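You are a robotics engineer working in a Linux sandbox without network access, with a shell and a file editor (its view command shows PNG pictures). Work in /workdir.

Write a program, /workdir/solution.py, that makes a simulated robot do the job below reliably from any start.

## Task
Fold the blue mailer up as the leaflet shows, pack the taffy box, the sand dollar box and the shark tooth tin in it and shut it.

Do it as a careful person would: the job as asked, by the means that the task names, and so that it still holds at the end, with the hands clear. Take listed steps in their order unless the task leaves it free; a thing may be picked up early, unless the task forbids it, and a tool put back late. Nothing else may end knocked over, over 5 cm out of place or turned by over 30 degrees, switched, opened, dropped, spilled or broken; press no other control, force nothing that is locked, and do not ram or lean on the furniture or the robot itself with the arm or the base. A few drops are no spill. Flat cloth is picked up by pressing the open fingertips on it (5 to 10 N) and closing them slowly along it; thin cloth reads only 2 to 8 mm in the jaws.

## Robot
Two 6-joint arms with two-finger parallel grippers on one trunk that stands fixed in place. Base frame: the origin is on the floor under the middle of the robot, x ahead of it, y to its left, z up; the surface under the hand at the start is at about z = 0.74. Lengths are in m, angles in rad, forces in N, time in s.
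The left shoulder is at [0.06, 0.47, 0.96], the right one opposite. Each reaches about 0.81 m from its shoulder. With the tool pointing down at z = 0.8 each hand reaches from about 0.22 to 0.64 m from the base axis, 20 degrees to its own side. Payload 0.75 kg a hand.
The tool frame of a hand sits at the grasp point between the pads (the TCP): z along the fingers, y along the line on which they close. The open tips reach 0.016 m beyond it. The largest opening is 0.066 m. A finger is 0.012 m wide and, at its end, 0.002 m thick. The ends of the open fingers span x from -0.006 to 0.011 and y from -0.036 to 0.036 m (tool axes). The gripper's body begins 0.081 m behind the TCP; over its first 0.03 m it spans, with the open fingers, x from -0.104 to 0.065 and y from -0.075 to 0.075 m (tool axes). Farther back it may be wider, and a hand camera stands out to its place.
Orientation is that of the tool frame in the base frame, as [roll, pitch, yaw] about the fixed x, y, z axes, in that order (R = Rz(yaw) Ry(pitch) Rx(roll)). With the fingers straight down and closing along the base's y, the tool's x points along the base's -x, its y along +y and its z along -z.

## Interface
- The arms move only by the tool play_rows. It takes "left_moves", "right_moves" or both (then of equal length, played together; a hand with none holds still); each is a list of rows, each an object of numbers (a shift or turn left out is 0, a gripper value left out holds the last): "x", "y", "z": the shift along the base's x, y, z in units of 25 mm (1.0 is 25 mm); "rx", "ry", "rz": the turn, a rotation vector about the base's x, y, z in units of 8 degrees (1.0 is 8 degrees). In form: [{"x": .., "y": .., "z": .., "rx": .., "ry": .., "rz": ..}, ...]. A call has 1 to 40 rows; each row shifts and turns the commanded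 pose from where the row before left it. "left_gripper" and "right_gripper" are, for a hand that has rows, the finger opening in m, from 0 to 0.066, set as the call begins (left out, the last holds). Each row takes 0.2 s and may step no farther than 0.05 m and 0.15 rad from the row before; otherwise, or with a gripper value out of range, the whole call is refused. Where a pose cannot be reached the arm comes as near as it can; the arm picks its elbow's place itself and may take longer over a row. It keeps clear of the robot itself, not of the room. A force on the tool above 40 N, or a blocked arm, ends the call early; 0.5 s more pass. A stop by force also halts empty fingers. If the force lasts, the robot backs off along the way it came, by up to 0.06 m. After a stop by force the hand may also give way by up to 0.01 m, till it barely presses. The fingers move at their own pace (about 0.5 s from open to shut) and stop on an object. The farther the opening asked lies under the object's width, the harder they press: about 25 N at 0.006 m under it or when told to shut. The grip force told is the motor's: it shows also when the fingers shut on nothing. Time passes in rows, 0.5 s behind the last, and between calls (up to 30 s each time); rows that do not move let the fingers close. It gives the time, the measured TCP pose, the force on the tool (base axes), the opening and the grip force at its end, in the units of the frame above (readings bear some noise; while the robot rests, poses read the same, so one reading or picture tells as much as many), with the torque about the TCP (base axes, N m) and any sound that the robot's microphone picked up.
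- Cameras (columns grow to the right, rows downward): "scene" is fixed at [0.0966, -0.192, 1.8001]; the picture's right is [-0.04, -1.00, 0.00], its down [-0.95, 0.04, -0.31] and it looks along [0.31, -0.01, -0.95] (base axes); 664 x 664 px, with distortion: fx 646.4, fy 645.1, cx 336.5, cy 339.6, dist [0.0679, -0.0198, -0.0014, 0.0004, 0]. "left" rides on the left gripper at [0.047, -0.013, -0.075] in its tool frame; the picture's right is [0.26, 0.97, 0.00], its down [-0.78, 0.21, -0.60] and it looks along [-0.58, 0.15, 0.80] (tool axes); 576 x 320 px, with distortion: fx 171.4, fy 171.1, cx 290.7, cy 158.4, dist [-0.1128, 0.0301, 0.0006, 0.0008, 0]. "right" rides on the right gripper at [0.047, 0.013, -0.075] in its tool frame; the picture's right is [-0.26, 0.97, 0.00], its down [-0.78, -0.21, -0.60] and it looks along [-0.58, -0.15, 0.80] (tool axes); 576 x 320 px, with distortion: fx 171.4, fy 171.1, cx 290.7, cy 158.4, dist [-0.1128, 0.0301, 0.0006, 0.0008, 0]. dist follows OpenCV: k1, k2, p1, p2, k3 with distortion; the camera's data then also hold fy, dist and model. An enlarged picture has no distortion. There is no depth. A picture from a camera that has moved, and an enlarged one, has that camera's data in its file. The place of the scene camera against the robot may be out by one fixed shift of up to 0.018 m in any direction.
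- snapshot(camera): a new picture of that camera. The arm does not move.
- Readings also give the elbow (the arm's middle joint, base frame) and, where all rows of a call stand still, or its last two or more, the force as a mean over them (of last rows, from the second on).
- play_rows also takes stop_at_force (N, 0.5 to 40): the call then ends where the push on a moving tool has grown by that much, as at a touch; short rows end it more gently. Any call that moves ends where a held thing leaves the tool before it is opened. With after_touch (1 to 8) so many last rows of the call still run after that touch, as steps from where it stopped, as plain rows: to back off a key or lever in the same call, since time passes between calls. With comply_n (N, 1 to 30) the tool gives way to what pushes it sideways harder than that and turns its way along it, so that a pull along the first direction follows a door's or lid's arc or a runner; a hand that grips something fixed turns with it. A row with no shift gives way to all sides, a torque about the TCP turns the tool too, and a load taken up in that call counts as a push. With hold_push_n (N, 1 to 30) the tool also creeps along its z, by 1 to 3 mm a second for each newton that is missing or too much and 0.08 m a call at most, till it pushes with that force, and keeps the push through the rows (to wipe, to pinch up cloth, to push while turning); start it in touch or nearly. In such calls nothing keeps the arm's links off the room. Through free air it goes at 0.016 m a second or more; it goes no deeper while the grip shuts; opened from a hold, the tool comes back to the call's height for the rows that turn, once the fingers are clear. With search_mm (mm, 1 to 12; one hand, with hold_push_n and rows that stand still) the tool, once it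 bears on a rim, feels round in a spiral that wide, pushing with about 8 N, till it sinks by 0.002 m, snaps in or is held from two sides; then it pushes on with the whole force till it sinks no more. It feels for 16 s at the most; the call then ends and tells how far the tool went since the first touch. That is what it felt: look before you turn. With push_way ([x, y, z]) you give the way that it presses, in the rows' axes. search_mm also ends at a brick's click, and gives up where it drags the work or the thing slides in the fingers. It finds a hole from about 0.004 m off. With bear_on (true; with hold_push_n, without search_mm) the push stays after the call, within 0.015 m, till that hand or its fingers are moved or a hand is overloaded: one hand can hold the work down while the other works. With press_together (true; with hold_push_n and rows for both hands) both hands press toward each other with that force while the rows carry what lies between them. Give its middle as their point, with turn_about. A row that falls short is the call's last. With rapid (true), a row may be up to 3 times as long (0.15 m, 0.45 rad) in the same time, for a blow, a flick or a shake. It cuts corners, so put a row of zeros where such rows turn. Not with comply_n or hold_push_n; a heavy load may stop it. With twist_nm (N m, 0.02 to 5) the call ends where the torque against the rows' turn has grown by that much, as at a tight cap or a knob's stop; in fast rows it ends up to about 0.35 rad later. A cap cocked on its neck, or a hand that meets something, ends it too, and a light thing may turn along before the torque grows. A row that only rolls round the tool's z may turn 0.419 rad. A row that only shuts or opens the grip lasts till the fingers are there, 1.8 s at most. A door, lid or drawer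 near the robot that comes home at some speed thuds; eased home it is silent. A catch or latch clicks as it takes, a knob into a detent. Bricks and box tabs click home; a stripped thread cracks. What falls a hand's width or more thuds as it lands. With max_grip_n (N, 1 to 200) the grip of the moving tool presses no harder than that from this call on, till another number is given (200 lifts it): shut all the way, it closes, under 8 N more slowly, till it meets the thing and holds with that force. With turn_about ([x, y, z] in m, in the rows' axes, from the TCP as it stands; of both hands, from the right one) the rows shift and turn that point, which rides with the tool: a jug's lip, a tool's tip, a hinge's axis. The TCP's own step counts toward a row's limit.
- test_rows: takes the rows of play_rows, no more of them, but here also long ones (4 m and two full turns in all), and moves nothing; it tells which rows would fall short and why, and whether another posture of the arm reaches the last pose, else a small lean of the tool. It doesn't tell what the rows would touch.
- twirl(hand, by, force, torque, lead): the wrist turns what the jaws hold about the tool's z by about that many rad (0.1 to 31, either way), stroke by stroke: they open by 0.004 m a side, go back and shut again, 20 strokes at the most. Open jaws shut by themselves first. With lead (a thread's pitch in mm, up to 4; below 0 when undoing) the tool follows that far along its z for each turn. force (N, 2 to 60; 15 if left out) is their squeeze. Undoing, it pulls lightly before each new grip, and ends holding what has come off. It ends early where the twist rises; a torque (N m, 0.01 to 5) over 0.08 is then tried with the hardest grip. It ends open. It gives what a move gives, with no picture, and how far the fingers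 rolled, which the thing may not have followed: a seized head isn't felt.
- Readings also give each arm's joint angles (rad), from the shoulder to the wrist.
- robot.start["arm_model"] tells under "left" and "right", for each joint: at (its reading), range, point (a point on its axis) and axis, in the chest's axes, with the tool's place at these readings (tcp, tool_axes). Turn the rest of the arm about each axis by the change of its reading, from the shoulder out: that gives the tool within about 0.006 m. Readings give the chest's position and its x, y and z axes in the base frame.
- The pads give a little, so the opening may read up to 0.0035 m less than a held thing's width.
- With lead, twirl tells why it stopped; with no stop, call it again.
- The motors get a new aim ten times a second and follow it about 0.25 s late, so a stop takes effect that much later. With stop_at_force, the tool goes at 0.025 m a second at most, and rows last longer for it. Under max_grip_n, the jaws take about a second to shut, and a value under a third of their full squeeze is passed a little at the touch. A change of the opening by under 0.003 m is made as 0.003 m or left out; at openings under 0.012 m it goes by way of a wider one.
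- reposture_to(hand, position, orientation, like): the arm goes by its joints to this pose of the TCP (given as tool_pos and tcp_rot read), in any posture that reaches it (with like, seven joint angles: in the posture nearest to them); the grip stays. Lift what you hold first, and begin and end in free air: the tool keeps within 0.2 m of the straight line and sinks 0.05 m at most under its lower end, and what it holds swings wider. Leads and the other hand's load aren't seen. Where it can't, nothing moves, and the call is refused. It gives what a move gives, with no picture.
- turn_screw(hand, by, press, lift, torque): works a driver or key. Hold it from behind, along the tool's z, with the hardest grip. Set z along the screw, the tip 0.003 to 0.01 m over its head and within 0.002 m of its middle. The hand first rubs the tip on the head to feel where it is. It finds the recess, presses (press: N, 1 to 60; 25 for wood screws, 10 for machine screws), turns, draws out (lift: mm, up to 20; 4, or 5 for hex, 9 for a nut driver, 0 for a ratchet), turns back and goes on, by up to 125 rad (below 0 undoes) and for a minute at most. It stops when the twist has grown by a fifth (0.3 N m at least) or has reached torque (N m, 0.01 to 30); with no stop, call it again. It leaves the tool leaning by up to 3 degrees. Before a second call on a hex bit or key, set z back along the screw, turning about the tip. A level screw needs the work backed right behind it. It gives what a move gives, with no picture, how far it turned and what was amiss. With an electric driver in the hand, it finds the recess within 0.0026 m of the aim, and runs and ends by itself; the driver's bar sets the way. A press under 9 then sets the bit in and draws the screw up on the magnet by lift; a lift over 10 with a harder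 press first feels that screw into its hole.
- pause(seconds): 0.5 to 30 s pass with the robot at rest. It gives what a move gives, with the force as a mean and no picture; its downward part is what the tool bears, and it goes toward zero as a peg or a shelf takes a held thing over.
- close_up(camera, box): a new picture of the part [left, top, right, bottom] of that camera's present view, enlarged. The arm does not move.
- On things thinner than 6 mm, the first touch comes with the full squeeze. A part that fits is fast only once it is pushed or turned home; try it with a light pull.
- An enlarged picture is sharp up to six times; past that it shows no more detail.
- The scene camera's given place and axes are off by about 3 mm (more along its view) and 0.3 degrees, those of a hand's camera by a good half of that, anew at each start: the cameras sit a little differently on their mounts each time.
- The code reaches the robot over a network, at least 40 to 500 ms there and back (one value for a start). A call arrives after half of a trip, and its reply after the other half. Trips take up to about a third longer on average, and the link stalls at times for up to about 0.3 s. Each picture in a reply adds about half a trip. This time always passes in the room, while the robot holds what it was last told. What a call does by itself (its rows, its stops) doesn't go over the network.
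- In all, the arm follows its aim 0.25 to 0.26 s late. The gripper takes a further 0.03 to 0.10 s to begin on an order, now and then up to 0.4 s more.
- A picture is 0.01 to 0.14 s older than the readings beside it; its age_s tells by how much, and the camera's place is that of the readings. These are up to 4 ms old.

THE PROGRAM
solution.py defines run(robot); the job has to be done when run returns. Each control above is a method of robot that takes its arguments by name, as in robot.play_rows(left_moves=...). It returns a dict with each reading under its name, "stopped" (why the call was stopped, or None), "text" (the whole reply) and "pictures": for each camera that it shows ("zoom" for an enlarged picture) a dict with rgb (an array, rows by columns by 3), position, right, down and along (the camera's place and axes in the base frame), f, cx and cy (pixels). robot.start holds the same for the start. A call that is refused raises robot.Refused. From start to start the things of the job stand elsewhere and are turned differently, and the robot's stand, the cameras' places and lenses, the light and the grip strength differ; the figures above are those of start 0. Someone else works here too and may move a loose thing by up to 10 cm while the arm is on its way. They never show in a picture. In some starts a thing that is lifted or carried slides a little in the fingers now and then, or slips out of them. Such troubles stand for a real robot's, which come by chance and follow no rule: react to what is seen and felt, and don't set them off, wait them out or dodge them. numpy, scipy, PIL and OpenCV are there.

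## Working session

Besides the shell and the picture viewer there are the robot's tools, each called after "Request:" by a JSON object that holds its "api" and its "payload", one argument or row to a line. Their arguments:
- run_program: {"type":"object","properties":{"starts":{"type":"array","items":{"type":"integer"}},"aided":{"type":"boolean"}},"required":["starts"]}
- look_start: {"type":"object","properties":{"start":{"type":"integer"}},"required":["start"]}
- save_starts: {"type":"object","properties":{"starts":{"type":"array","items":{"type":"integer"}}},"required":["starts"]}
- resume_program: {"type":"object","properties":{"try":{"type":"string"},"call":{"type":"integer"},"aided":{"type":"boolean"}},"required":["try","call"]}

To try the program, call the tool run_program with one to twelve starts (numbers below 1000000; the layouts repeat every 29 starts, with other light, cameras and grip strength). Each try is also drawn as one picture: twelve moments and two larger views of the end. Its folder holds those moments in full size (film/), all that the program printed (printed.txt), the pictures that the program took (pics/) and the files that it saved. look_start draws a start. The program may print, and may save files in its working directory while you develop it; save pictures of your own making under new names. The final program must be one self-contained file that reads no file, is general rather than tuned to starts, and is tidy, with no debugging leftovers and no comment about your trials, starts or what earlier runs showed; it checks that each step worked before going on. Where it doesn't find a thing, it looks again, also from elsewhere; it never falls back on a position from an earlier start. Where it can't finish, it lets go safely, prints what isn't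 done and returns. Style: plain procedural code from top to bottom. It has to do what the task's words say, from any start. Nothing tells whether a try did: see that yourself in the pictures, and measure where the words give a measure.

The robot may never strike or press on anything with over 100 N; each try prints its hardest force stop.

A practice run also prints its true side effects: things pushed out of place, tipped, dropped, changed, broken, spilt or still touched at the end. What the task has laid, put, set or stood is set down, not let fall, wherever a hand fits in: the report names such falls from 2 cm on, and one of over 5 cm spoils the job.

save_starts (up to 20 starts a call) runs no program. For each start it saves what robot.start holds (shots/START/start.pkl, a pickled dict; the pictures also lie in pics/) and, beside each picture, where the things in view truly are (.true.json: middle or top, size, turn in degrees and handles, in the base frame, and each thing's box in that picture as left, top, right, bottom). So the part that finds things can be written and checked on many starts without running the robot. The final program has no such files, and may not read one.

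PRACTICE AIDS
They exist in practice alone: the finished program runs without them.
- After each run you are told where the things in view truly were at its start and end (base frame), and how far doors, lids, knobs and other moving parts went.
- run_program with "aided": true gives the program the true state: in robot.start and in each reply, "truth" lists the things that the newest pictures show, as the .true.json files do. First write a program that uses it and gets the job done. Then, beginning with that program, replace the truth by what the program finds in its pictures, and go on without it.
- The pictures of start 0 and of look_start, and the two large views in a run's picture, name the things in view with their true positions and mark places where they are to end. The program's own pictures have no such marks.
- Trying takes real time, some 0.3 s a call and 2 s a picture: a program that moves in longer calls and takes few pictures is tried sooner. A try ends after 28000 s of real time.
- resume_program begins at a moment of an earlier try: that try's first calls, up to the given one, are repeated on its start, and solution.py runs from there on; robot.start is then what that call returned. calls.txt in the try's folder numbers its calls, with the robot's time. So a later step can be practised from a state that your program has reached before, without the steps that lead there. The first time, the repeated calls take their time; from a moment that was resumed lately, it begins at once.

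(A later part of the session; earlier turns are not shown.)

```bash
cd /workdir && ls && cat core.py
```

```text
L
V
__pycache__
a1.py
a2.py
a3.py
act.py
core.py
dev.py
e1.py
e2.py
e3.py
e4.py
e5.py
e6.py
e7.py
e8.py
fit0.py
geo.py
items.py
kin.py
lay.py
lib0.py
m0.png
m1.png
mk
mont.py
pics
rect.png
rect.py
runs
see.py
shots
solution.py
start0
t1.py
t2.py
import cv2
import numpy as np
from scipy.ndimage import map_coordinates
from scipy.optimize import least_squares
from scipy.spatial.transform import Rotation

S = {}
SIDE = {"left": 1, "right": -1}
OTHER = {"left": "right", "right": "left"}
DOWN = np.diag([-1.0, 1.0, -1.0])
UPPER, BEND = np.hypot(0.0596, 0.3), np.arctan2(0.0596, 0.3)
LINKS = np.array([[0, 0, 0], [0.0596, 0, 0.3], [0, 0, 0.2], [0, 0, 0.1], [0, 0, 0.105], [0, 0, 0.095]])
Q_LOW = np.array([-3.05, -1.81, 0.035, -3.05, -1.83, -3.05])
Q_HIGH = np.array([3.05, 1.22, 3.10, 3.05, 2.19, 3.05])


STIFFNESS = np.array([90.0, 265, 227, 40, 80, 30])
NO_PUSH = np.zeros(3)


def rot(v):
    return cv2.Rodrigues(np.array(v, float))[0]


def rotvec(R):
    return Rotation.from_matrix(R).as_rotvec()


def about(axis, degrees):
    return rot(np.eye(3)["xyz".index(axis)] * np.radians(degrees))


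def unit(v):
    return np.array(v, float) / np.linalg.norm(v)


def aim(z, x):
    """Tool axes with the fingers along z and the camera's side toward x."""
    z = unit(z)
    x = unit(np.array(x, float) - z * np.dot(x, z))
    return np.array([x, np.cross(z, x), z]).T


def shoulder(hand):
    return np.array([0.06, 0.47 * SIDE[hand], 0.96])


def links(hand, q):
    """Places of the joints and of the TCP, and the tool's axes."""
    points, R = [shoulder(hand)], np.eye(3)
    for axis, angle, link in zip((2, 1, 1, 2, 1, 2), q, LINKS):
        R = R @ rot(np.eye(3)[axis] * angle)
        points.append(points[-1] + R @ link)
    return np.array(points), R


def forward(hand, q):
    points, R = links(hand, q)
    return points[-1], R


def inverse(hand, p, R, near=None):
    wrist = p - 0.2 * R[:, 2] - shoulder(hand)
    d = min(np.linalg.norm(wrist), UPPER + 0.2999)
    q1 = np.arctan2(wrist[1], wrist[0])
    lean = np.arctan2(np.hypot(wrist[0], wrist[1]), wrist[2])
    q2 = lean - np.arccos((UPPER ** 2 + d * d - 0.09) / (2 * UPPER * d)) - BEND
    q3 = lean + np.arccos((0.09 + d * d - UPPER ** 2) / (0.6 * d)) - q2
    M = (rot([0, 0, q1]) @ rot([0, q2 + q3, 0])).T @ R
    q = np.array([q1, q2, q3, np.arctan2(M[1, 2], M[0, 2]), np.arccos(np.clip(M[2, 2], -1, 1)),
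                  np.arctan2(M[2, 1], -M[2, 0])])
    if near is None:
        return q
    both = [q, q + [0, 0, 0, np.pi, -2 * q[4], np.pi]]
    for c in both:
        c[[3, 5]] = near[[3, 5]] + (c[[3, 5]] - near[[3, 5]] + np.pi) % (2 * np.pi) - np.pi
    return min(both, key=lambda c: np.abs(c - near).sum())


def true_pose(hand, q, error=None):
    """Where the tool truly is at these joint readings; error: joint offsets, base shift and turn."""
    e = S["error"][hand] if error is None else error
    p, R = forward(hand, q + e[:6])
    Q = rot(e[9:12])
    return shoulder(hand) + e[6:9] + Q @ (p - shoulder(hand)), Q @ R


def joints_for(hand, p, R, near=None):
    e = S["error"][hand]
    Q = rot(e[9:12]).T
    return inverse(hand, shoulder(hand) + Q @ (p - shoulder(hand) - e[6:9]), Q @ R, near) - e[:6]


def read_pose(hand):
    reply = S["reply"]
    return np.array(reply[hand + "_tool_pos"]), Rotation.from_euler("xyz", reply[hand + "_tcp_rot"]).as_matrix()


def read_joints(hand):
    q = np.array(S["reply"][hand + "_joint angles"])[[0, 1, 3, 4, 5, 6]]
    q[[0, 3, 5]] *= -SIDE[hand]
    return inverse(hand, *read_pose(hand), near=q)


def where(hand):
    return true_pose(hand, read_joints(hand))


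def lag(hand, q, way):
    """How far the joints rest from their command: sag, and friction against the way they last moved."""
    points = links(hand, q)[0]
    reach = np.linalg.norm(points[4, :2] - points[0, :2])
    load = 0.45 + 1.45 * reach
    sag = np.array([0, 0.94 * load, 0.38, 0, 0, 0])
    friction = np.array([0.10, 0.70 * load, 0.42, 0.18, 0.22, 0.16])
    return np.radians(sag - friction * way)


def give(hand, q, push):
    """How far the soft joints have to be commanded beyond q for the fingertips to push with that force."""
    points, R = links(hand, q)
    across = [-np.sin(q[0]), np.cos(q[0]), 0]
    forearm = unit(points[4] - points[3])
    axes = np.array([[0, 0, 1], across, across, forearm, R @ [np.sin(q[5]), np.cos(q[5]), 0], R[:, 2]])
    return np.cross(axes, points[-1] + 0.016 * R[:, 2] - points[:-1]) @ push / STIFFNESS


def between(a, b, t):
    """A way point is a place, axes and, if given, the force that the fingertips exert there."""
    a, b = (*a, NO_PUSH), (*b, NO_PUSH)
    return a[0] + t * (b[0] - a[0]), rot(t * rotvec(b[1] @ a[1].T)) @ a[1], a[2] + t * (b[2] - a[2])


def rows_for(paths, step, turn):
    """Rows that take the hands' true poses through their way points, and the state after each row."""
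    rows = {hand: [] for hand in paths}
    states = {hand: [] for hand in paths}
    now = {hand: S["arm"][hand] for hand in paths}
    for i in range(max(len(path) for path in paths.values())):
        ends = {hand: (now[hand]["goal"], path[min(i, len(path) - 1)]) for hand, path in paths.items()}
        n = max(max(np.linalg.norm(b[0] - a[0]) / step, np.linalg.norm(rotvec(b[1] @ a[1].T)) / turn)
                for a, b in ends.values())
        n = max(1, int(np.ceil(n - 1e-6)))
        for k in range(1, n + 1):
            for hand, (a, b) in ends.items():
                old, goal = now[hand], between(a, b, k / n)
                q = joints_for(hand, *goal[:2], near=old["q"])
                q = q + give(hand, q, goal[2])
                ahead = q - old["trail"]
                way = np.clip(old["way"] + 0.75 * ahead / np.radians(0.12), -1, 1)
                command = forward(hand, q - lag(hand, q, way))
                shift, spin = command[0] - old["command"][0], rotvec(command[1] @ old["command"][1].T)
                over = max(1, np.linalg.norm(shift) / 0.0495, np.linalg.norm(spin) / 0.148)
                shift, spin = shift / over, spin / over
                command = (old["command"][0] + shift, rot(spin) @ old["command"][1])
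                now[hand] = {"goal": goal, "q": q, "trail": q - 0.25 * ahead, "way": way, "command": command}
                states[hand].append(now[hand])
                values = np.r_[shift / 0.025, np.degrees(spin) / 8]
                rows[hand].append(dict(zip(("x", "y", "z", "rx", "ry", "rz"), map(float, values))))
    return rows, states


def move(paths, step=0.03, turn=0.11, grip=None, **options):
    """Play way points (true poses in the base frame); returns why the call was stopped, or None."""
    rows, states = rows_for(paths, step, turn)
    count = len(next(iter(rows.values())))
    for first in range(0, count, 40):
        args = {hand + "_moves": rows[hand][first:first + 40] for hand in paths}
        args.update({hand + "_gripper": float(width) for hand, width in (grip or {}).items()})
        S["reply"] = S["robot"].play_rows(**args, **options)
        trouble = S["reply"]["stopped"] or next((key for key in S["reply"] if "out of reach" in key), None)
        if trouble:
            for hand in paths:
                rest_here(hand, read_pose(hand))
            S["adrift"] = set(SIDE)
            return trouble
        for hand in paths:
            state = states[hand][first:first + 40][-1]
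            S["arm"][hand] = dict(state, trail=state["q"])
    return None


def rest_here(hand, command):
    q = read_joints(hand)
    S["arm"][hand] = {"goal": where(hand), "q": q, "trail": q, "way": np.zeros(6), "command": command}


def trim(*hands):
    """In free air: let the next move start from where the joints have come to rest."""
    for hand in hands:
        S["arm"][hand] = dict(S["arm"][hand], trail=read_joints(hand))


def swing(hand, p, R):
    """Go by the joints, which also makes the commanded pose known."""
    q = joints_for(hand, p, R)
    p, R = forward(hand, q)
    like = q * [-SIDE[hand], 1, 1, -SIDE[hand], 1, -SIDE[hand]]
    S["reply"] = S["robot"].reposture_to(hand=hand, position=p.tolist(), like=np.insert(like, 2, 0).tolist(),
                                         orientation=Rotation.from_matrix(R).as_euler("xyz").tolist())
    rest_here(hand, read_pose(hand) if S["reply"]["stopped"] else (p, R))
    S["adrift"].discard(hand)


def project(camera, points):
    d = np.asarray(points, float) - camera["position"]
    z = np.maximum(d @ camera["along"], 1e-3)
    x, y = d @ camera["right"] / z, d @ camera["down"] / z
    if "dist" in camera:
        k1, k2, p1, p2, _ = camera["dist"]
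        r2 = x * x + y * y
        k = 1 + k1 * r2 + k2 * r2 * r2
        x, y = x * k + 2 * p1 * x * y + p2 * (r2 + 2 * x * x), y * k + p1 * (r2 + 2 * y * y) + 2 * p2 * x * y
    return np.stack([camera["f"] * x + camera["cx"], camera.get("fy", camera["f"]) * y + camera["cy"]], -1)


def mount(hand):
    """Nominal place and axes of a hand's camera in its tool frame."""
    s = SIDE[hand]
    axes = np.array([[0.2560 * s, 0.9667, 0], [-0.7762, 0.2055 * s, -0.5960], [-0.5761, 0.1528 * s, 0.8030]]).T
    return np.array([0.047, -0.0128 * s, -0.0758]), Rotation.from_matrix(axes).as_matrix()


def hand_picture(hand):
    picture = dict(S["robot"].snapshot(camera=hand)["pictures"][hand])
    place, axes = mount(hand)
    R = Rotation.from_matrix(np.array([picture["right"], picture["down"], picture["along"]]).T @ axes.T).as_matrix()
    picture["q"] = inverse(hand, picture["position"] - R @ place, R, near=S["arm"][hand]["q"])
    picture["hand"] = hand
    return picture


def hand_camera(picture, error=None):
    """The picture's camera data, corrected by the arm's calibration."""
    hand = picture["hand"]
    e = S["error"][hand] if error is None else error
    p, R = true_pose(hand, picture["q"], e)
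    place, axes = mount(hand)
    axes = R @ rot(e[15:18]) @ axes
    return dict(picture, position=p + R @ (place + e[12:15]), right=axes[:, 0], down=axes[:, 1], along=axes[:, 2])


def begin(robot):
    S.update(robot=robot, reply=robot.start, error={hand: np.zeros(18) for hand in SIDE}, arm={}, adrift=set(SIDE),
             scene=robot.start["pictures"]["scene"])
    for hand in SIDE:
        rest_here(hand, read_pose(hand))
```

```bash
cd /workdir && cat act.py items.py dev.py e8.py mk V L
```

```text
TABLE = 0.74
UP = np.array([0, 0, 1.0])
OPEN = 0.066
SHUT_TIP = (3, 0, 15)


def at(point, R, tip=SHUT_TIP, push=(0, 0, 0)):
    """Way point with the tool's point tip at a point of the mailer's frame (both mm); R and push in its axes."""
    centre, M = S["box"]
    return centre + M @ (np.array(point, float) - R @ tip) / 1000, M @ R, M @ np.array(push, float)


def local(p):
    return S["box"][1].T @ (p - S["box"][0]) * 1000


def tip_at(hand, tip=SHUT_TIP):
    p, R = where(hand)
    return local(p + R @ tip / 1000)


def heading(azimuth, elevation):
    a, e = np.radians([azimuth, elevation])
    return np.array([np.cos(a) * np.cos(e), np.sin(a) * np.cos(e), -np.sin(e)])


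def chisel(azimuth, elevation, side):
    """Fingers one behind the other; the camera is on their left (side 1) or right (side -1)."""
    return aim(heading(azimuth, elevation), side * heading(azimuth + 90, 0))


def rear_tip(side, width):
    return 3, -side * (500 * width + 0.5), 15


def glide(goals, grip=None):
    """Go through free air, by the joints, without sinking under the straight line."""
    for hand in S["adrift"] & set(goals):
        swing(hand, *raised(where(hand), 0.03))
    paths = {}
    spans = {hand: (S["arm"][hand]["q"], joints_for(hand, *goal[:2])) for hand, goal in goals.items()}
    n = 2 + int(max(np.abs(b - a).max() for a, b in spans.values()) / 0.11)
    for hand, (a, b) in spans.items():
        poses = [true_pose(hand, a + (b - a) * t) for t in np.linspace(0, 1, n + 1)]
        line = np.linspace(poses[0][0][2], poses[-1][0][2], n + 1)
        paths[hand] = [(p + UP * max(0, z - p[2]), R) for (p, R), z in zip(poses, line)][1:]
    return move(paths, step=0.045, turn=0.14, grip=grip)


def raised(pose, height):
    return pose[0] + UP * height, pose[1]


def rise(hand, height=0.07, back=0.0):
    p, R = where(hand)
    if len(S["arm"][hand]["goal"]) > 2 and np.any(S["arm"][hand]["goal"][2]):
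        move({hand: [(p + UP * 0.002, R)]})
    trim(hand)
    move({hand: [(p + UP * height - R[:, 2] * back, R)]})


def hold(hand, point, R, force, height=0.07):
    """Press on the mailer with the shut fingers."""
    pose = at(point, R)
    glide({hand: raised(pose, height)}, grip={hand: 0})
    move({hand: [raised(pose, 0.008)]})
    trim(hand)
    move({hand: [pose] + [at(point, R, push=-UP * force * k) for k in (0.15, 0.4, 0.7, 1)]}, step=0.004)


def arc(hinge, out, radius, degrees):
    a = np.radians(degrees)
    return np.array([*hinge, 1.5]) + radius * (np.cos(a) * np.array([*out, 0]) + np.sin(a) * UP)


def pry(hand, hinge, out, radius, side, force, degrees):
    """Lift a flat flap by the friction of a fingertip on its edge; tells whether the tip stayed on."""
    o = np.array([*out, 0.0])
    R, tip = chisel(np.degrees(np.arctan2(-o[1], -o[0])), 80, side), rear_tip(side, OPEN)
    edge = np.array([*hinge, 0]) + radius * o
    glide({hand: at(edge + 6 * o + 50 * UP, R, tip)}, grip={hand: OPEN})
    move({hand: [at(edge + 6 * o + 7 * UP, R, tip)]})
    trim(hand)
    move({hand: [at(edge + 5 * o, R, tip, -UP), at(edge + 5 * o, R, tip, -4 * UP)]}, step=0.004)
    show('down', hand, tip)
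    move({hand: [at(edge, R, tip, -4 * UP)] + [at(edge, R, tip, -5 * UP - min(force, 7) * k * o) for k in (0.6, 1)]}, step=0.004)
    show('edge', hand, tip)
    path = []
    for t in (0, 0.12, 0.25, 0.4, 0.55, 0.7, 0.85, 1):
        a = np.radians(degrees * t)
        along, across = np.cos(a) * o + np.sin(a) * UP, np.cos(a) * UP - np.sin(a) * o
        squeeze = min(force, 8 + 16 * t)
        path.append(at(arc(hinge, out, radius, degrees * t) - 1.5 * across, R, tip,
                       min(1, 0.3 + 2 * t) * force * 0.33 * across - squeeze * along))
    move({hand: path}, step=0.012)
    show('pried', hand, tip)
    top = tip_at(hand, tip)
    move({hand: [at(top, R, tip), at(top + 12 * o, R, tip)]})
    return abs(np.hypot((top - edge) @ o + radius, top[2]) - radius) < 6


ITEMS = {"taffy box": (0.110, 0.045), "sand dollar box": (0.052, 0.052), "shark tooth tin": (0.053, 0.053)}


def strain(hand, p, R):
    """How ill a pose suits the arm; over 1 it is out of bounds."""
    q = inverse(hand, p, R)
    wrist = p - 0.2 * R[:, 2]
    return max(np.linalg.norm(wrist - shoulder(hand)) / 0.588, abs(q[3]) / 2.2, abs(q[5]) / 2.85, q[4] / 2.1,
               1.2 - q[4], 0.22 / max(np.linalg.norm(wrist[:2] - shoulder(hand)[:2]), 0.01))


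def grasps(name, place, yaw):
    """Tool axes that can take an item, with the more upright first."""
    found = []
    for turn in {"taffy box": (0, 180), "sand dollar box": (0, 90, 180, 270)}.get(name, range(0, 360, 15)):
        for tilt in range(-30, 51, 5):
            for roll in (0, -10, 10):
                R = about("z", yaw + turn) @ about("y", -tilt) @ about("x", roll) @ DOWN
                for hand in SIDE:
                    if max(strain(hand, np.r_[place, z], R) for z in (0.757, 0.81)) < 1:
                        cost = abs(tilt) + 2.5 * abs(roll) + 4 * abs(inverse(hand, np.r_[place, 0.76], R)[5])
                        found.append((cost - 200 * SIDE[hand] * place[1], hand, R))
    return sorted(found, key=lambda g: g[0])


def pick(hand, place, R):
    p = np.r_[place, TABLE + 0.005] - R @ [0.003, 0, 0.015]
    glide({hand: (p + 0.07 * UP, R)}, grip={hand: OPEN})
    move({hand: [(p + 0.022 * UP, R)]})
    trim(hand)
    move({hand: [(p, R)]}, step=0.008)
    move({hand: [(p, R)] * 6}, grip={hand: 0}, max_grip_n=8)
    show('gripped', hand)
    move({hand: [(p + 0.035 * UP, R)]}, step=0.012)


def put(hand, place, R, height=TABLE):
    p = np.r_[place, height + 0.005] - R @ [0.003, 0, 0.015]
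    move({hand: [(p + 0.035 * UP, R)]})
    move({hand: [(p + 0.01 * UP, R)]})
    trim(hand)
    move({hand: [(p, R, -UP)]}, step=0.004)
    show('put', hand)
    move({hand: [(p, R)] * 2}, grip={hand: OPEN}, max_grip_n=200)
    move({hand: [(p + 0.07 * UP, R)]})


def drag(points, goal):
    """Press on two flat spots of the mailer and slide it to a pose."""
    centre, M = S["box"]
    spin = rotvec(goal[1] @ M.T)
    paths = {}
    for hand, point in points.items():
        R = aim(heading(-70 * SIDE[hand], 65), -UP)
        track = np.array([centre + t * (goal[0] - centre) + rot(t * spin) @ M @ np.array([*point, 3]) / 1000
                          for t in np.linspace(0, 1, 9)]) - R @ (8, 0, 15) / 1000
        ways = np.gradient(track, axis=0)
        paths[hand] = [(p, R, 2 * way / max(np.linalg.norm(way), 0.001) - 3 * UP) for p, way in zip(track, ways)]
    glide({hand: raised(path[0], 0.06) for hand, path in paths.items()}, grip={hand: 0 for hand in paths})
    move({hand: [raised(path[0], 0.008)] for hand, path in paths.items()})
    trim(*paths)
    move({hand: [path[0][:2], (*path[0][:2], -3 * UP)] for hand, path in paths.items()})
    slip = {hand: (where(hand)[0] - path[0][0]) * [1, 1, 0] for hand, path in paths.items()}
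    move({hand: [(p + slip[hand], R, push) for p, R, push in path] for hand, path in paths.items()}, step=0.012)
    for _ in range(3):
        miss = {hand: (path[-1][0] + slip[hand] - where(hand)[0]) * [1, 1, 0] for hand, path in paths.items()}
        log('  miss',[(m*1e3).round(1) for m in miss.values()],boxoff(S['reply']))
        if max(map(np.linalg.norm, miss.values())) < 0.004:
            break
        now = {hand: S["arm"][hand]["goal"] for hand in paths}
        move({hand: [(p + miss[hand], R, push)] for hand, (p, R, push) in now.items()}, step=0.006)
    move({hand: [raised(where(hand), 0.003), raised(where(hand), 0.06)] for hand in paths})
import pickle, os
np.set_printoptions(precision=4,suppress=True,linewidth=200)
def log(*a):
    with open('log.txt','a') as f: print(*a,file=f)
class Counted:
    def __init__(s,r,n=0): s.r=r; s.n=n; s.start=r.start; s.Refused=r.Refused; s.last=None
    def __getattr__(s,k):
        f=getattr(s.r,k)
        def g(**kw):
            s.n+=1; r=f(**kw); s.last=r
            if r.get('stopped'): log('  STOP call',s.n,r['stopped'][:110])
            for q in r:
                if 'out of reach' in q: log('  SHORT call',s.n,q[:5],r[q])
            return r
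        return g
def ckpt(name):
    d={k:v for k,v in S.items() if k!='robot'}; d['n']=S['robot'].n
    pickle.dump(d,open('ck_%s.pkl'%name,'wb')); log('CKPT',name,d['n'])
def restore(robot,path):
    d=pickle.load(open(path,'rb')); S.update(d); S['robot']=Counted(robot,d['n'])
    S.setdefault('adrift',set())
    for h in SIDE: S['arm'][h].setdefault('trail',S['arm'][h]['q'])
def tdict(r): return {x['name']:x for x in r['truth']}
UV={'':(0,0),' right inner wall':(181.3,0),' left inner wall':(-181.3,0),' right wall top':(149.8,0),' left wall top':(-149.8,0),' right outer wall':(117.4,0),' left outer wall':(-117.4,0),' left front ear':(-107.3,-79.1),' right front ear':(107.3,-79.1),' left back ear':(-107.3,79.1),' right back ear':(107.3,79.1)}
def flat_truth(T):
    k=[n for n in UV if 'blue mailer'+n in T]
    A=np.array([UV[n] for n in k])/1000@[1,1j]; B=np.array([T['blue mailer'+n]['centre'][:2] for n in k])@[1,1j]
    a=np.angle(((B-B.mean())*np.conj(A-A.mean())).sum()); c=B.mean()-A.mean()*np.exp(1j*a)
    return np.array([c.real,c.imag,.74]),about('z',np.degrees(a))
SHORT={'front wall':'F','back wall':'B','lid':'Lid','tuck flap':'Tuck'}
for s_,n_ in (('l','left'),('r','right')):
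    for a_,b_ in (('front ear','FE'),('back ear','BE'),('outer wall','O'),('wall top','T'),('inner wall','I'),('lid wing','W')): SHORT[n_+' '+a_]=s_+b_
def zoom(name=None,size=.42,at=(0,.03,.03),keepbox=False):
    c=S['scene']; P=S['box'][0]+S['box'][1]@at; q=project(c,P); h=min(331,max(size/2*c['f']/np.linalg.norm(P-c['position']),20))
    q=np.clip(q,h,664-h)
    r=S['robot'].close_up(camera='scene',box=[int(q[0]-h),int(q[1]-h),int(q[0]+h),int(q[1]+h)])
    if name: S['k']=S.get('k',0)+1; cv2.imwrite('z%02d_%s.png'%(S['k'],name),r['pictures']['zoom']['rgb'][:,:,::-1])
    T=tdict(r); A={SHORT[n[12:]]:t['now'] for n,t in T.items() if 'now' in t and n[12:] in SHORT}; S['tang']=A; S['T']=T
    m=T.get('blue mailer'); s=''
    if m:
        d=S['box'][1].T@(np.array(m['centre'])-S['box'][0])*1000; y=(m['yaw']-np.degrees(rotvec(S['box'][1])[2])+180)%360-180
        s='box d(%.0f %.0f %.0f) yaw %.0f tilt %s'%(*d,y,m['tilt'])
    log(name,s,' '.join('%s=%.0f'%(k,v) for k,v in sorted(A.items()) if abs(v)>.5))
    return r
def local(p): return S['box'][1].T@(p-S['box'][0])*1000
def show(tag,h,tip=(0,0,.016)):
    p,R=where(h); g,Rg=S['arm'][h]['goal'][:2]; r=S['reply']
    log(' ',tag,h[0],'tip',local(p+R@tip).round(1),'goal',local(g+Rg@tip).round(1),'rot',np.degrees(rotvec(R@Rg.T)).round(1),'F',(S['box'][1].T@r[h+'_contact_force']).round(0),'w',r[h+'_grip_width'],angles())
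def hpic(h,name):
    p=hand_picture(h); S['k']=S.get('k',0)+1; cv2.imwrite('z%02d_%s.png'%(S['k'],name),p['rgb'][:,:,::-1]); return p
def jerr(h):
    a=S['arm'][h]; qc=inverse(h,*a['command'],near=a['q'])
    log('   jerr',h[0],np.degrees(read_joints(h)-qc).round(2),'way',a['way'].round(1),'q',np.degrees(a['q']).round(0))
def rebox():
    S['box']=flat_truth(S['T'])

def angles(r=None):
    T=tdict(r or S['reply']); A={SHORT[n[12:]]:t['now'] for n,t in T.items() if 'now' in t and n[12:] in SHORT}
    return ' '.join(('%s=%.0f' if abs(v)>10 else '%s=%.1f')%(k,v) for k,v in sorted(A.items()) if abs(v)>.25)
def show(tag,h,tip=(3,0,15)):
    tip=np.array(tip)/1000; p,R=where(h); g,Rg=S['arm'][h]['goal'][:2]; r=S['reply']
    log(' ',tag,h[0],'tip',local(p+R@tip).round(1),'goal',local(g+Rg@tip).round(0),'F',(S['box'][1].T@r[h+'_contact_force']).round(0),'w %.1f'%(r[h+'_grip_width']*1e3),boxoff(r),angles())
def boxoff(r):
    m=tdict(r).get('blue mailer')
    if not m: return ''
    d=local(np.array(m['centre'])); y=(m['yaw']-np.degrees(rotvec(S['box'][1])[2])+180)%360-180
    return 'box(%.0f %.0f %.0f y%.0f t%s)'%(*d,y,m['tilt'])
def truebox(flat=False):
    T=tdict(S['reply'])
    if flat and sum('blue mailer'+n in T for n in UV)>3: S['box']=flat_truth(T); return
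    m=T['blue mailer']; S['box']=(np.array([*m['centre'][:2],.74]),about('z',m['yaw']))
def peek(name=None,size=.42,at=(0,.03,.03)):
    r=zoom(name,size,at); S['reply']=dict(S['reply'],truth=r['truth'])
def state(tag,A=None):
    P={h:(*where(h),S['reply'][h+'_grip_width']) for h in SIDE}; log('   ',tag,judge(P,A))
def run(robot):
    restore(robot,'/workdir/runs/019_start219/ck_A.pkl'); S['reply']=robot.start
    F,L,s='left','right',1
    hold(L,(22,32,3),chisel(-90,50,s),17); show('hold',L); peek(None); truebox(True)
    hg,out=(22,-51.5),(0,-1)
    log(pry(F,hg,out,58,-s,13,30)); show('released',F); state('pry')
    R=chisel(90,50,-s); w=.036; tip=rear_tip(-s,w); o=np.array([0,-1.,0])
    glide({F:at((22,-122,25),R,tip)},grip={F:w}); move({F:[at((22,-118,8),R,tip)]}); trim(F)
    move({F:[at((22,-114,1),R,tip,-UP),at((22,-112,1),R,tip,-2*UP),at((22,-103,1),R,tip,-2*UP-3*o),at((22,-103,1),R,tip,-5*o)]},step=.004); show('under',F,tip); state('under'); peek('under',.15,(.02,-.1,.01))
    for B in ((10,20,30),(40,50,60),(70,80,90),(105,120),(135,150),(160,168),(172,)):
        P=[]
        for b in B:
            a=np.radians(b); al=np.cos(a)*o+np.sin(a)*UP; ac=np.cos(a)*UP-np.sin(a)*o
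            P.append(at(arc(hg,out,51,b)-np.interp(b,(0,50),(5,1.5))*ac,R,tip,4*ac-np.interp(b,(0,60),(5,0))*al))
        move({F:P},step=.012); show('arc%d'%b,F,tip)
        if b in (90,168): state('arc'); peek('arc',.3,(0,-.03,.03))
    move({F:[at(arc(hg,out,51,b),R,tip) for b in (160,140,120,100,80,65)]+[at((22,-95,70),R,tip)]},step=.015); show('back',F,tip)
    rise(L); rise(F); peek('done',.4); truebox(True); ckpt('F')
#!/bin/bash
cd /workdir; cat "$@" > solution.py; python3 -m py_compile solution.py
#!/bin/bash
cd /workdir; D=$(./L); cat $D/log.txt | tail -${3:-200}; grep -A12 Traceback $D/printed.txt | tail -8; python3 mont.py ${1:-3} ${2:-400} $D/z*.png
#!/bin/bash
ls -d /workdir/runs/* | sort -V | tail -${1:-1} | head -1
```

```bash
cd /workdir && cat see.py geo.py e4.py e7.py
```

```text
HALF=np.array([(12,-109.5),(85,-109.5),(87,-107.3),(107,-105.8),(131.8,-91.2),(131.8,-58.8),(128,-54.7),(118,-54.7),(135,-53),(147.2,-53),(147.2,-49.3),(208.8,-45.5),(208.8,-10),(208.8,10),(208.8,45.5),(147.2,49.3),(147.2,53),(135,53),(131.8,58.8),(131.8,91.2),(107,105.8),(92,107),(92.5,116.5),(101.5,123),(109,131),(119.5,145),(125.6,154.5),(125.6,185),(77.8,202.5),(72.3,211),(72.3,239),(70.5,246.5),(65.7,254),(58,258.8),(50,260.3),(0,260.3)])/1000
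SKIP={1,5,6,7,9,12,15,17,21,28}
def outline(step=.004):
    P=[];T=[]
    for i in range(len(HALF)-1):
        if i in SKIP: continue
        a,b=HALF[i],HALF[i+1]; L=np.linalg.norm(b-a); n=max(1,int(L/step))
        for t in (np.arange(n)+.5)/n:
            p=a+(b-a)*t; d=(b-a)/L; o=np.array([d[1],-d[0]])
            P+=[[p[0],p[1],.003],[-p[0],p[1],.003]]; T+=[[o[0],o[1],0],[-o[0],o[1],0]]
    return np.array(P),np.array(T)
OP,ON=outline()
def blueness(rgb):
    f=rgb.astype(np.float32); return f[...,2]-f[...,0], (f[...,2]-f[...,0])/(f[...,2]+f[...,0]+30)
def moved(c,x):
    Q=rot(x[3:6]); d=dict(c); d['position']=c['position']+x[:3]
    for k in ('right','down','along'): d[k]=Q@c[k]
    return d
def edges(c,sig,rel,P,N,rng):
    q=project(c,P); z=(P-c['position'])@c['along']; T=np.cross(N,[0,0,1.])
    t=project(c,P+T*1e-3)-q; n=np.stack([t[:,1],-t[:,0]],1); n/=np.linalg.norm(n,axis=1,keepdims=True)+1e-12
    n*=np.sign(((project(c,P+N*1e-3)-q)*n).sum(1))[:,None]
    H,W=sig.shape; d=P-c['position']
    ok=(z>.02)&(np.linalg.norm(d,axis=1)<z*2.9)&(q[:,0]>4)&(q[:,0]<W-5)&(q[:,1]>4)&(q[:,1]<H-5)
    s=np.arange(-rng-3,rng+3.01,.5); X=q[:,None]+s[None,:,None]*n[:,None]
    A=map_coordinates(sig,[X[...,1],X[...,0]],order=1,mode='nearest'); B=map_coordinates(rel,[X[...,1],X[...,0]],order=1,mode='nearest')
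    g=A[:,4:-8]-A[:,8:-4]; g=np.where((B[:,:-12]>.15)&(B[:,12:]<-.08),g,0)
    k=g.argmax(1); i=np.arange(len(P)); ok&=(g[i,k]>15)&(k>0)&(k<g.shape[1]-1)
    k=np.clip(k,1,g.shape[1]-2); a,b,cc=g[i,k-1],g[i,k],g[i,k+1]
    off=s[6:-6][k]+np.clip(.5*(a-cc)/(a-2*b+cc-1e-6),-.5,.5)*.5
    return ok,q+off[:,None]*n,n
def fit_cam(c,rgb,P,N):
    sig,rel=blueness(rgb); x=np.zeros(6)
    for rng in (25,18,12,7,4,3,3):
        ok,Q,n=edges(moved(c,x),sig,rel,P,N,rng)
        if ok.sum()<30: return None
        f=lambda x:np.r_[((project(moved(c,x),P[ok])-Q[ok])*n[ok]).sum(1),x[:3]*30,x[3:]*5]
        s=least_squares(f,x,loss='cauchy',f_scale=rng/8); x=s.x
    r=f(x)[:-6]
    return (ok,Q[ok],n[ok]) if np.median(abs(r))<.5 and ok.sum()>60 else None
PRIOR=np.r_[np.radians([.5,.7,.7,3,3,3]),[.001]*3,np.radians([.2]*3),[.002]*3,np.radians([.2]*3)]
def home(h): return np.array([.36,.36*SIDE[h],.98]),DOWN
def calibrate():
    c,M=S['box']; P=OP@M.T+c; N=ON@M.T; rng=np.random.default_rng(1); S['views']={}
    for h in SIDE:
        s=SIDE[h]; V=[]
        while len(V)<9:
            p=c+M@[rng.uniform(-.1,.1)-s*.04,rng.uniform(-.04,.12),rng.uniform(.05,.12)]
            R=about('z',-s*rng.uniform(-15,85)); t=rng.uniform(0,40); a=rng.uniform(0,2*np.pi)
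            R=rot(np.radians(t)*np.array([np.cos(a),np.sin(a),0]))@R@DOWN
            q=inverse(h,p,R)
            if q[2]<.3 or q[4]<.45 or q[4]>2 or abs(q[3])>1.4 or abs(q[5])>2.3 or (p-.2*R[:,2])[0]<.28: continue
            move({h:[(p,R)]*2}); pic=hand_picture(h); f=fit_cam(hand_camera(pic),pic['rgb'],P,N)
            if f: V.append((pic,P[f[0]],f[1],f[2]))
        move({h:[(p+[0,0,.08],R),home(h)]})
        F=lambda e:np.concatenate([((project(hand_camera(pic,e),X)-Q)*n).sum(1)*.5 for pic,X,Q,n in V]+[e/PRIOR*.5])
        r=least_squares(F,np.zeros(18),loss='soft_l1',f_scale=.5,x_scale=PRIOR); S['error'][h]=e=r.x
        log(h,'cal rms',np.median(abs(r.fun))*2,np.degrees(e[:6]).round(1),(e[6:9]*1e3).round(1),np.degrees(e[9:12]).round(2),(e[12:15]*1e3).round(1),np.degrees(e[15:]).round(2))
        rest_here(h,S['arm'][h]['command'])
# offline geometry: hand hulls, clearance
from scipy.spatial import ConvexHull
def _box(x,y,z): return np.array([[a,b,c] for a in x for b in y for c in z],float)
def hand_parts(hand,w):
    o=w*500; P={}
    for s,n in ((1,'f+'),(-1,'f-')):
        P[n]=np.r_[_box((-2,9),(s*o,s*(o+2)),(16,)),_box((-14,20),(s*(o+2),s*(o+17)),(-25,)),_box((-26,30),(s*(o+5),s*(o+30)),(-78,))]
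    P['rail']=_box((-30,30),(-75,75),(-81,-111))
    y=-13*SIDE[hand]; P['cam']=_box((30,65),(y-12,y+12),(-72,-105))
    P['dummy']=np.r_[_box((-104,-60),(-22,22),(-88,-125)),_box((-30,),(-22,22),(-110,-150))]
    P['wrist']=_box((-30,30),(-35,35),(-111,-235))
    return {k:v/1000 for k,v in P.items()}
def _dense(V):
    H=ConvexHull(V); E={tuple(sorted((s[i],s[(i+1)%3]))) for s in H.simplices for i in range(3)}
    return np.concatenate([V[a]+np.linspace(0,1,max(2,int(np.linalg.norm(V[a]-V[b])/.006)))[:,None]*(V[b]-V[a]) for a,b in E]),H.equations
_C={}
def hand_shape(hand,w):
    k=(hand,round(w,3))
    if k not in _C: _C[k]={n:_dense(V) for n,V in hand_parts(hand,w).items()}
    return _C[k]
def placed(shape,p,R):
    return {n:(X@R.T+p,np.c_[E[:,:3]@R.T,E[:,3]-E[:,:3]@R.T@p]) for n,(X,E) in shape.items()}
def gap(A,B):
    best=(9,'')
    for a,(X,E) in A.items():
        for b,(Y,F) in B.items():
            if np.linalg.norm(X.mean(0)-Y.mean(0))>.3: continue
            d=min((X@F[:,:3].T+F[:,3]).max(1).min(),(Y@E[:,:3].T+E[:,3]).max(1).min())
            if d<best[0]: best=(d,a+'/'+b)
    return best
def panels(A):
    """convex panels (mailer frame, m) for hinge angles A (dev short names)"""
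    out={}
    def add(n,T,poly): out[n]=np.array([T[0]@np.array([u,v,w])+T[1] for u,v in poly for w in (0,3)])/1000
    def turn(T,axis,pivot,deg):
        R=about(axis,deg); c=np.array(pivot,float); return T[0]@R,T[0]@(c-R@c)+T[1]
    I=(np.eye(3),np.zeros(3)); g=lambda k:A.get(k,0); rect=lambda a,b,c,d:[(a,c),(b,c),(b,d),(a,d)]
    add('base',I,rect(-88,88,-51.5,51.5))
    F=turn(I,'x',(0,-51.5,1.5),-g('F')); add('F',F,rect(-85,85,-109.5,-51.5))
    B=turn(I,'x',(0,51.5,1.5),g('B')); add('B',B,rect(-85,85,51.5,109.5))
    L=turn(B,'x',(0,109.5,1.5),g('Lid')); add('Lid',L,rect(-77,77,109.5,209.1))
    K=turn(L,'x',(0,209.1,1.5),g('Tuck')); add('Tuck',K,[(-72,209),(72,209),(72,242),(55,260),(-55,260),(-72,242)])
    for s,n in ((1,'r'),(-1,'l')):
        m=lambda poly:[(s*u,v) for u,v in poly]
        ear=[(84.8,54.7),(128,54.7),(131.8,58.8),(131.8,91.2),(107,105.8),(84.8,107.3)]
        add(n+'BE',turn(B,'y',(s*84.8,0,1.5),-s*g(n+'BE')),m(ear)); add(n+'FE',turn(F,'y',(s*84.8,0,1.5),-s*g(n+'FE')),m([(u,-v) for u,v in ear]))
        add(n+'W',turn(L,'y',(s*77,0,1.5),-s*g(n+'W')),m([(77,112),(92.5,116.5),(109,131),(125.6,154.5),(125.6,185),(77,202.5)]))
        O=turn(I,'y',(s*88.3,0,1.5),-s*g(n+'O')); add(n+'O',O,m(rect(88.3,146.3,-53,53)))
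        T=turn(O,'y',(s*146.3,0,1.5),-s*g(n+'T')); add(n+'T',T,m(rect(146.3,153.1,-49,49)))
        N=turn(T,'y',(s*153.1,0,1.5),-s*g(n+'I')); add(n+'I',N,m([(153.1,-49),(208.8,-45.5),(208.8,45.5),(153.1,49)]))
    return out
def box_shape(A,box): return placed({n:_dense(V) for n,V in panels(A).items()},*box)
def draw(shapes,centre,views=((0,0),(90,0),(0,90)),size=420,span=.6):
    ims=[]
    for az,el in views:
        C=about('x',90-el).T@about('z',az).T@centre[1].T; im=np.full((size,size,3),255,np.uint8); Fs=[]
        for sh,col in shapes:
            for n,(X,E) in sh.items():
                Y=(X-centre[0])@C.T; Fs.append((Y[:,2].mean(),cv2.convexHull(np.int32(np.c_[Y[:,0],-Y[:,1]]*size/span+[size/2,size*(.5 if el>60 else .75)])),col))
        for _,H,col in sorted(Fs,key=lambda f:f[0]):
            o=im.copy(); cv2.fillPoly(o,[H],col); im=cv2.addWeighted(o,.5,im,.5,0); cv2.polylines(im,[H],True,(0,0,0),1)
        ims.append(im)
    return np.hstack(ims)
def judge(poses,A=None,skip=()):
    """poses {hand:(p,R,width)} -> text with joints and clearances (mm)"""
    sh={h:placed(hand_shape(h,v[2]),v[0],v[1]) for h,v in poses.items()}; t=[]
    for h,v in poses.items():
        q=inverse(h,v[0],v[1]); d=np.linalg.norm(v[0]-.2*v[1][:,2]-shoulder(h))
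        X=np.concatenate([x for n,(x,e) in sh[h].items() if n[0]!='f'])
        s='%s q=%s reach %.3f low %.0f xmin %.0f'%(h[0],np.degrees(q).round().astype(int),d,(X[:,2].min()-.74)*1e3,X[:,0].min()*1e3)
        if A is not None:
            g=gap(sh[h],{k:x for k,x in box_shape(A,S['box']).items() if k not in skip and k!='base'}); s+=' box %.0f %s'%(g[0]*1e3,g[1])
        t.append(s)
    if len(sh)==2: g=gap(*sh.values()); t.append('hands %.0f %s'%(g[0]*1e3,g[1]))
    return ' | '.join(t)
def picture(poses,A,**k):
    return draw([(placed(hand_shape(h,v[2]),v[0],v[1]),(80,80,255) if h=='left' else (80,200,80)) for h,v in poses.items()]+[(box_shape(A,S['box']),(220,150,60))],S['box'],**k)
def run(robot):
    begin(Counted(robot)); T=tdict(robot.start)['blue mailer']; S['box']=(np.array([*T['centre'][:2],.74]),about('z',T['yaw']))
    for h in SIDE: swing(h,*home(h))
    S['box']=flat_truth(tdict(zoom('start',.5)))
    calibrate(); ckpt('cal')
    H=lean(0,65,[0,-1,0]); L=lean(180,45,[0,-1,0]); tip=(0,-34,16)
    move({'left':[at((-20,0,60),H),at((-20,0,12),H)],'right':[at((222,25,80),L,tip),at((222,25,10),L,tip)]},grip={'left':0,'right':.066})
    show('pre','left'); show('pre','right',np.array(tip)/1000)
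    for w in (6,3,1,-1):
        move({'left':[at((-20,0,w),H)],'right':[at((222,25,w+2),L,tip)]}); show('dn','left'); show('dn','right',np.array(tip)/1000)
    for u,w in ((215,0),(210,0),(207,0),(205,0),(205,4),(205,8),(204,14),(195,14),(185,30),(165,50)):
        move({'right':[at((u,25,w),L,tip)]},step=.003); show('go','right',np.array(tip)/1000)
        if u<=207: zoom('%d_%d'%(u,w),.16,(.18,.0,.02))
def run(robot):
    restore(robot,'/workdir/runs/018_start219/ck_A.pkl'); S['reply']=robot.start
    for goal in ((np.array([.39,.0,.74]),about('z',-135)),(np.array([.39,.04,.74]),about('z',180))):
      for k in range(2):
        peek(None,.7); truebox(True); c,M=S['box']; sp=rotvec(goal[1]@M.T); log(c,np.degrees(sp))
        if abs(sp[2])<.03 and np.linalg.norm(c-goal[0])<.008: break
        f=min(1,.9/abs(sp[2])); g=(goal[0],rot(sp*f)@M); Mm=rot(sp*f/2)@M
        C=np.array([(0,-90),(0,100),(0,170),(120,0),(-120,0),(110,-80),(-110,-80),(105,80),(-105,80),(60,150),(-60,150)])
        W=C@Mm[:2,:2].T
        drag({h:C[np.argmin(np.linalg.norm(W-[-10,130*SIDE[h]],axis=1))] for h in SIDE},g)
    peek('A',.9); truebox(True); log(S['box'][0]); ckpt('A')
```

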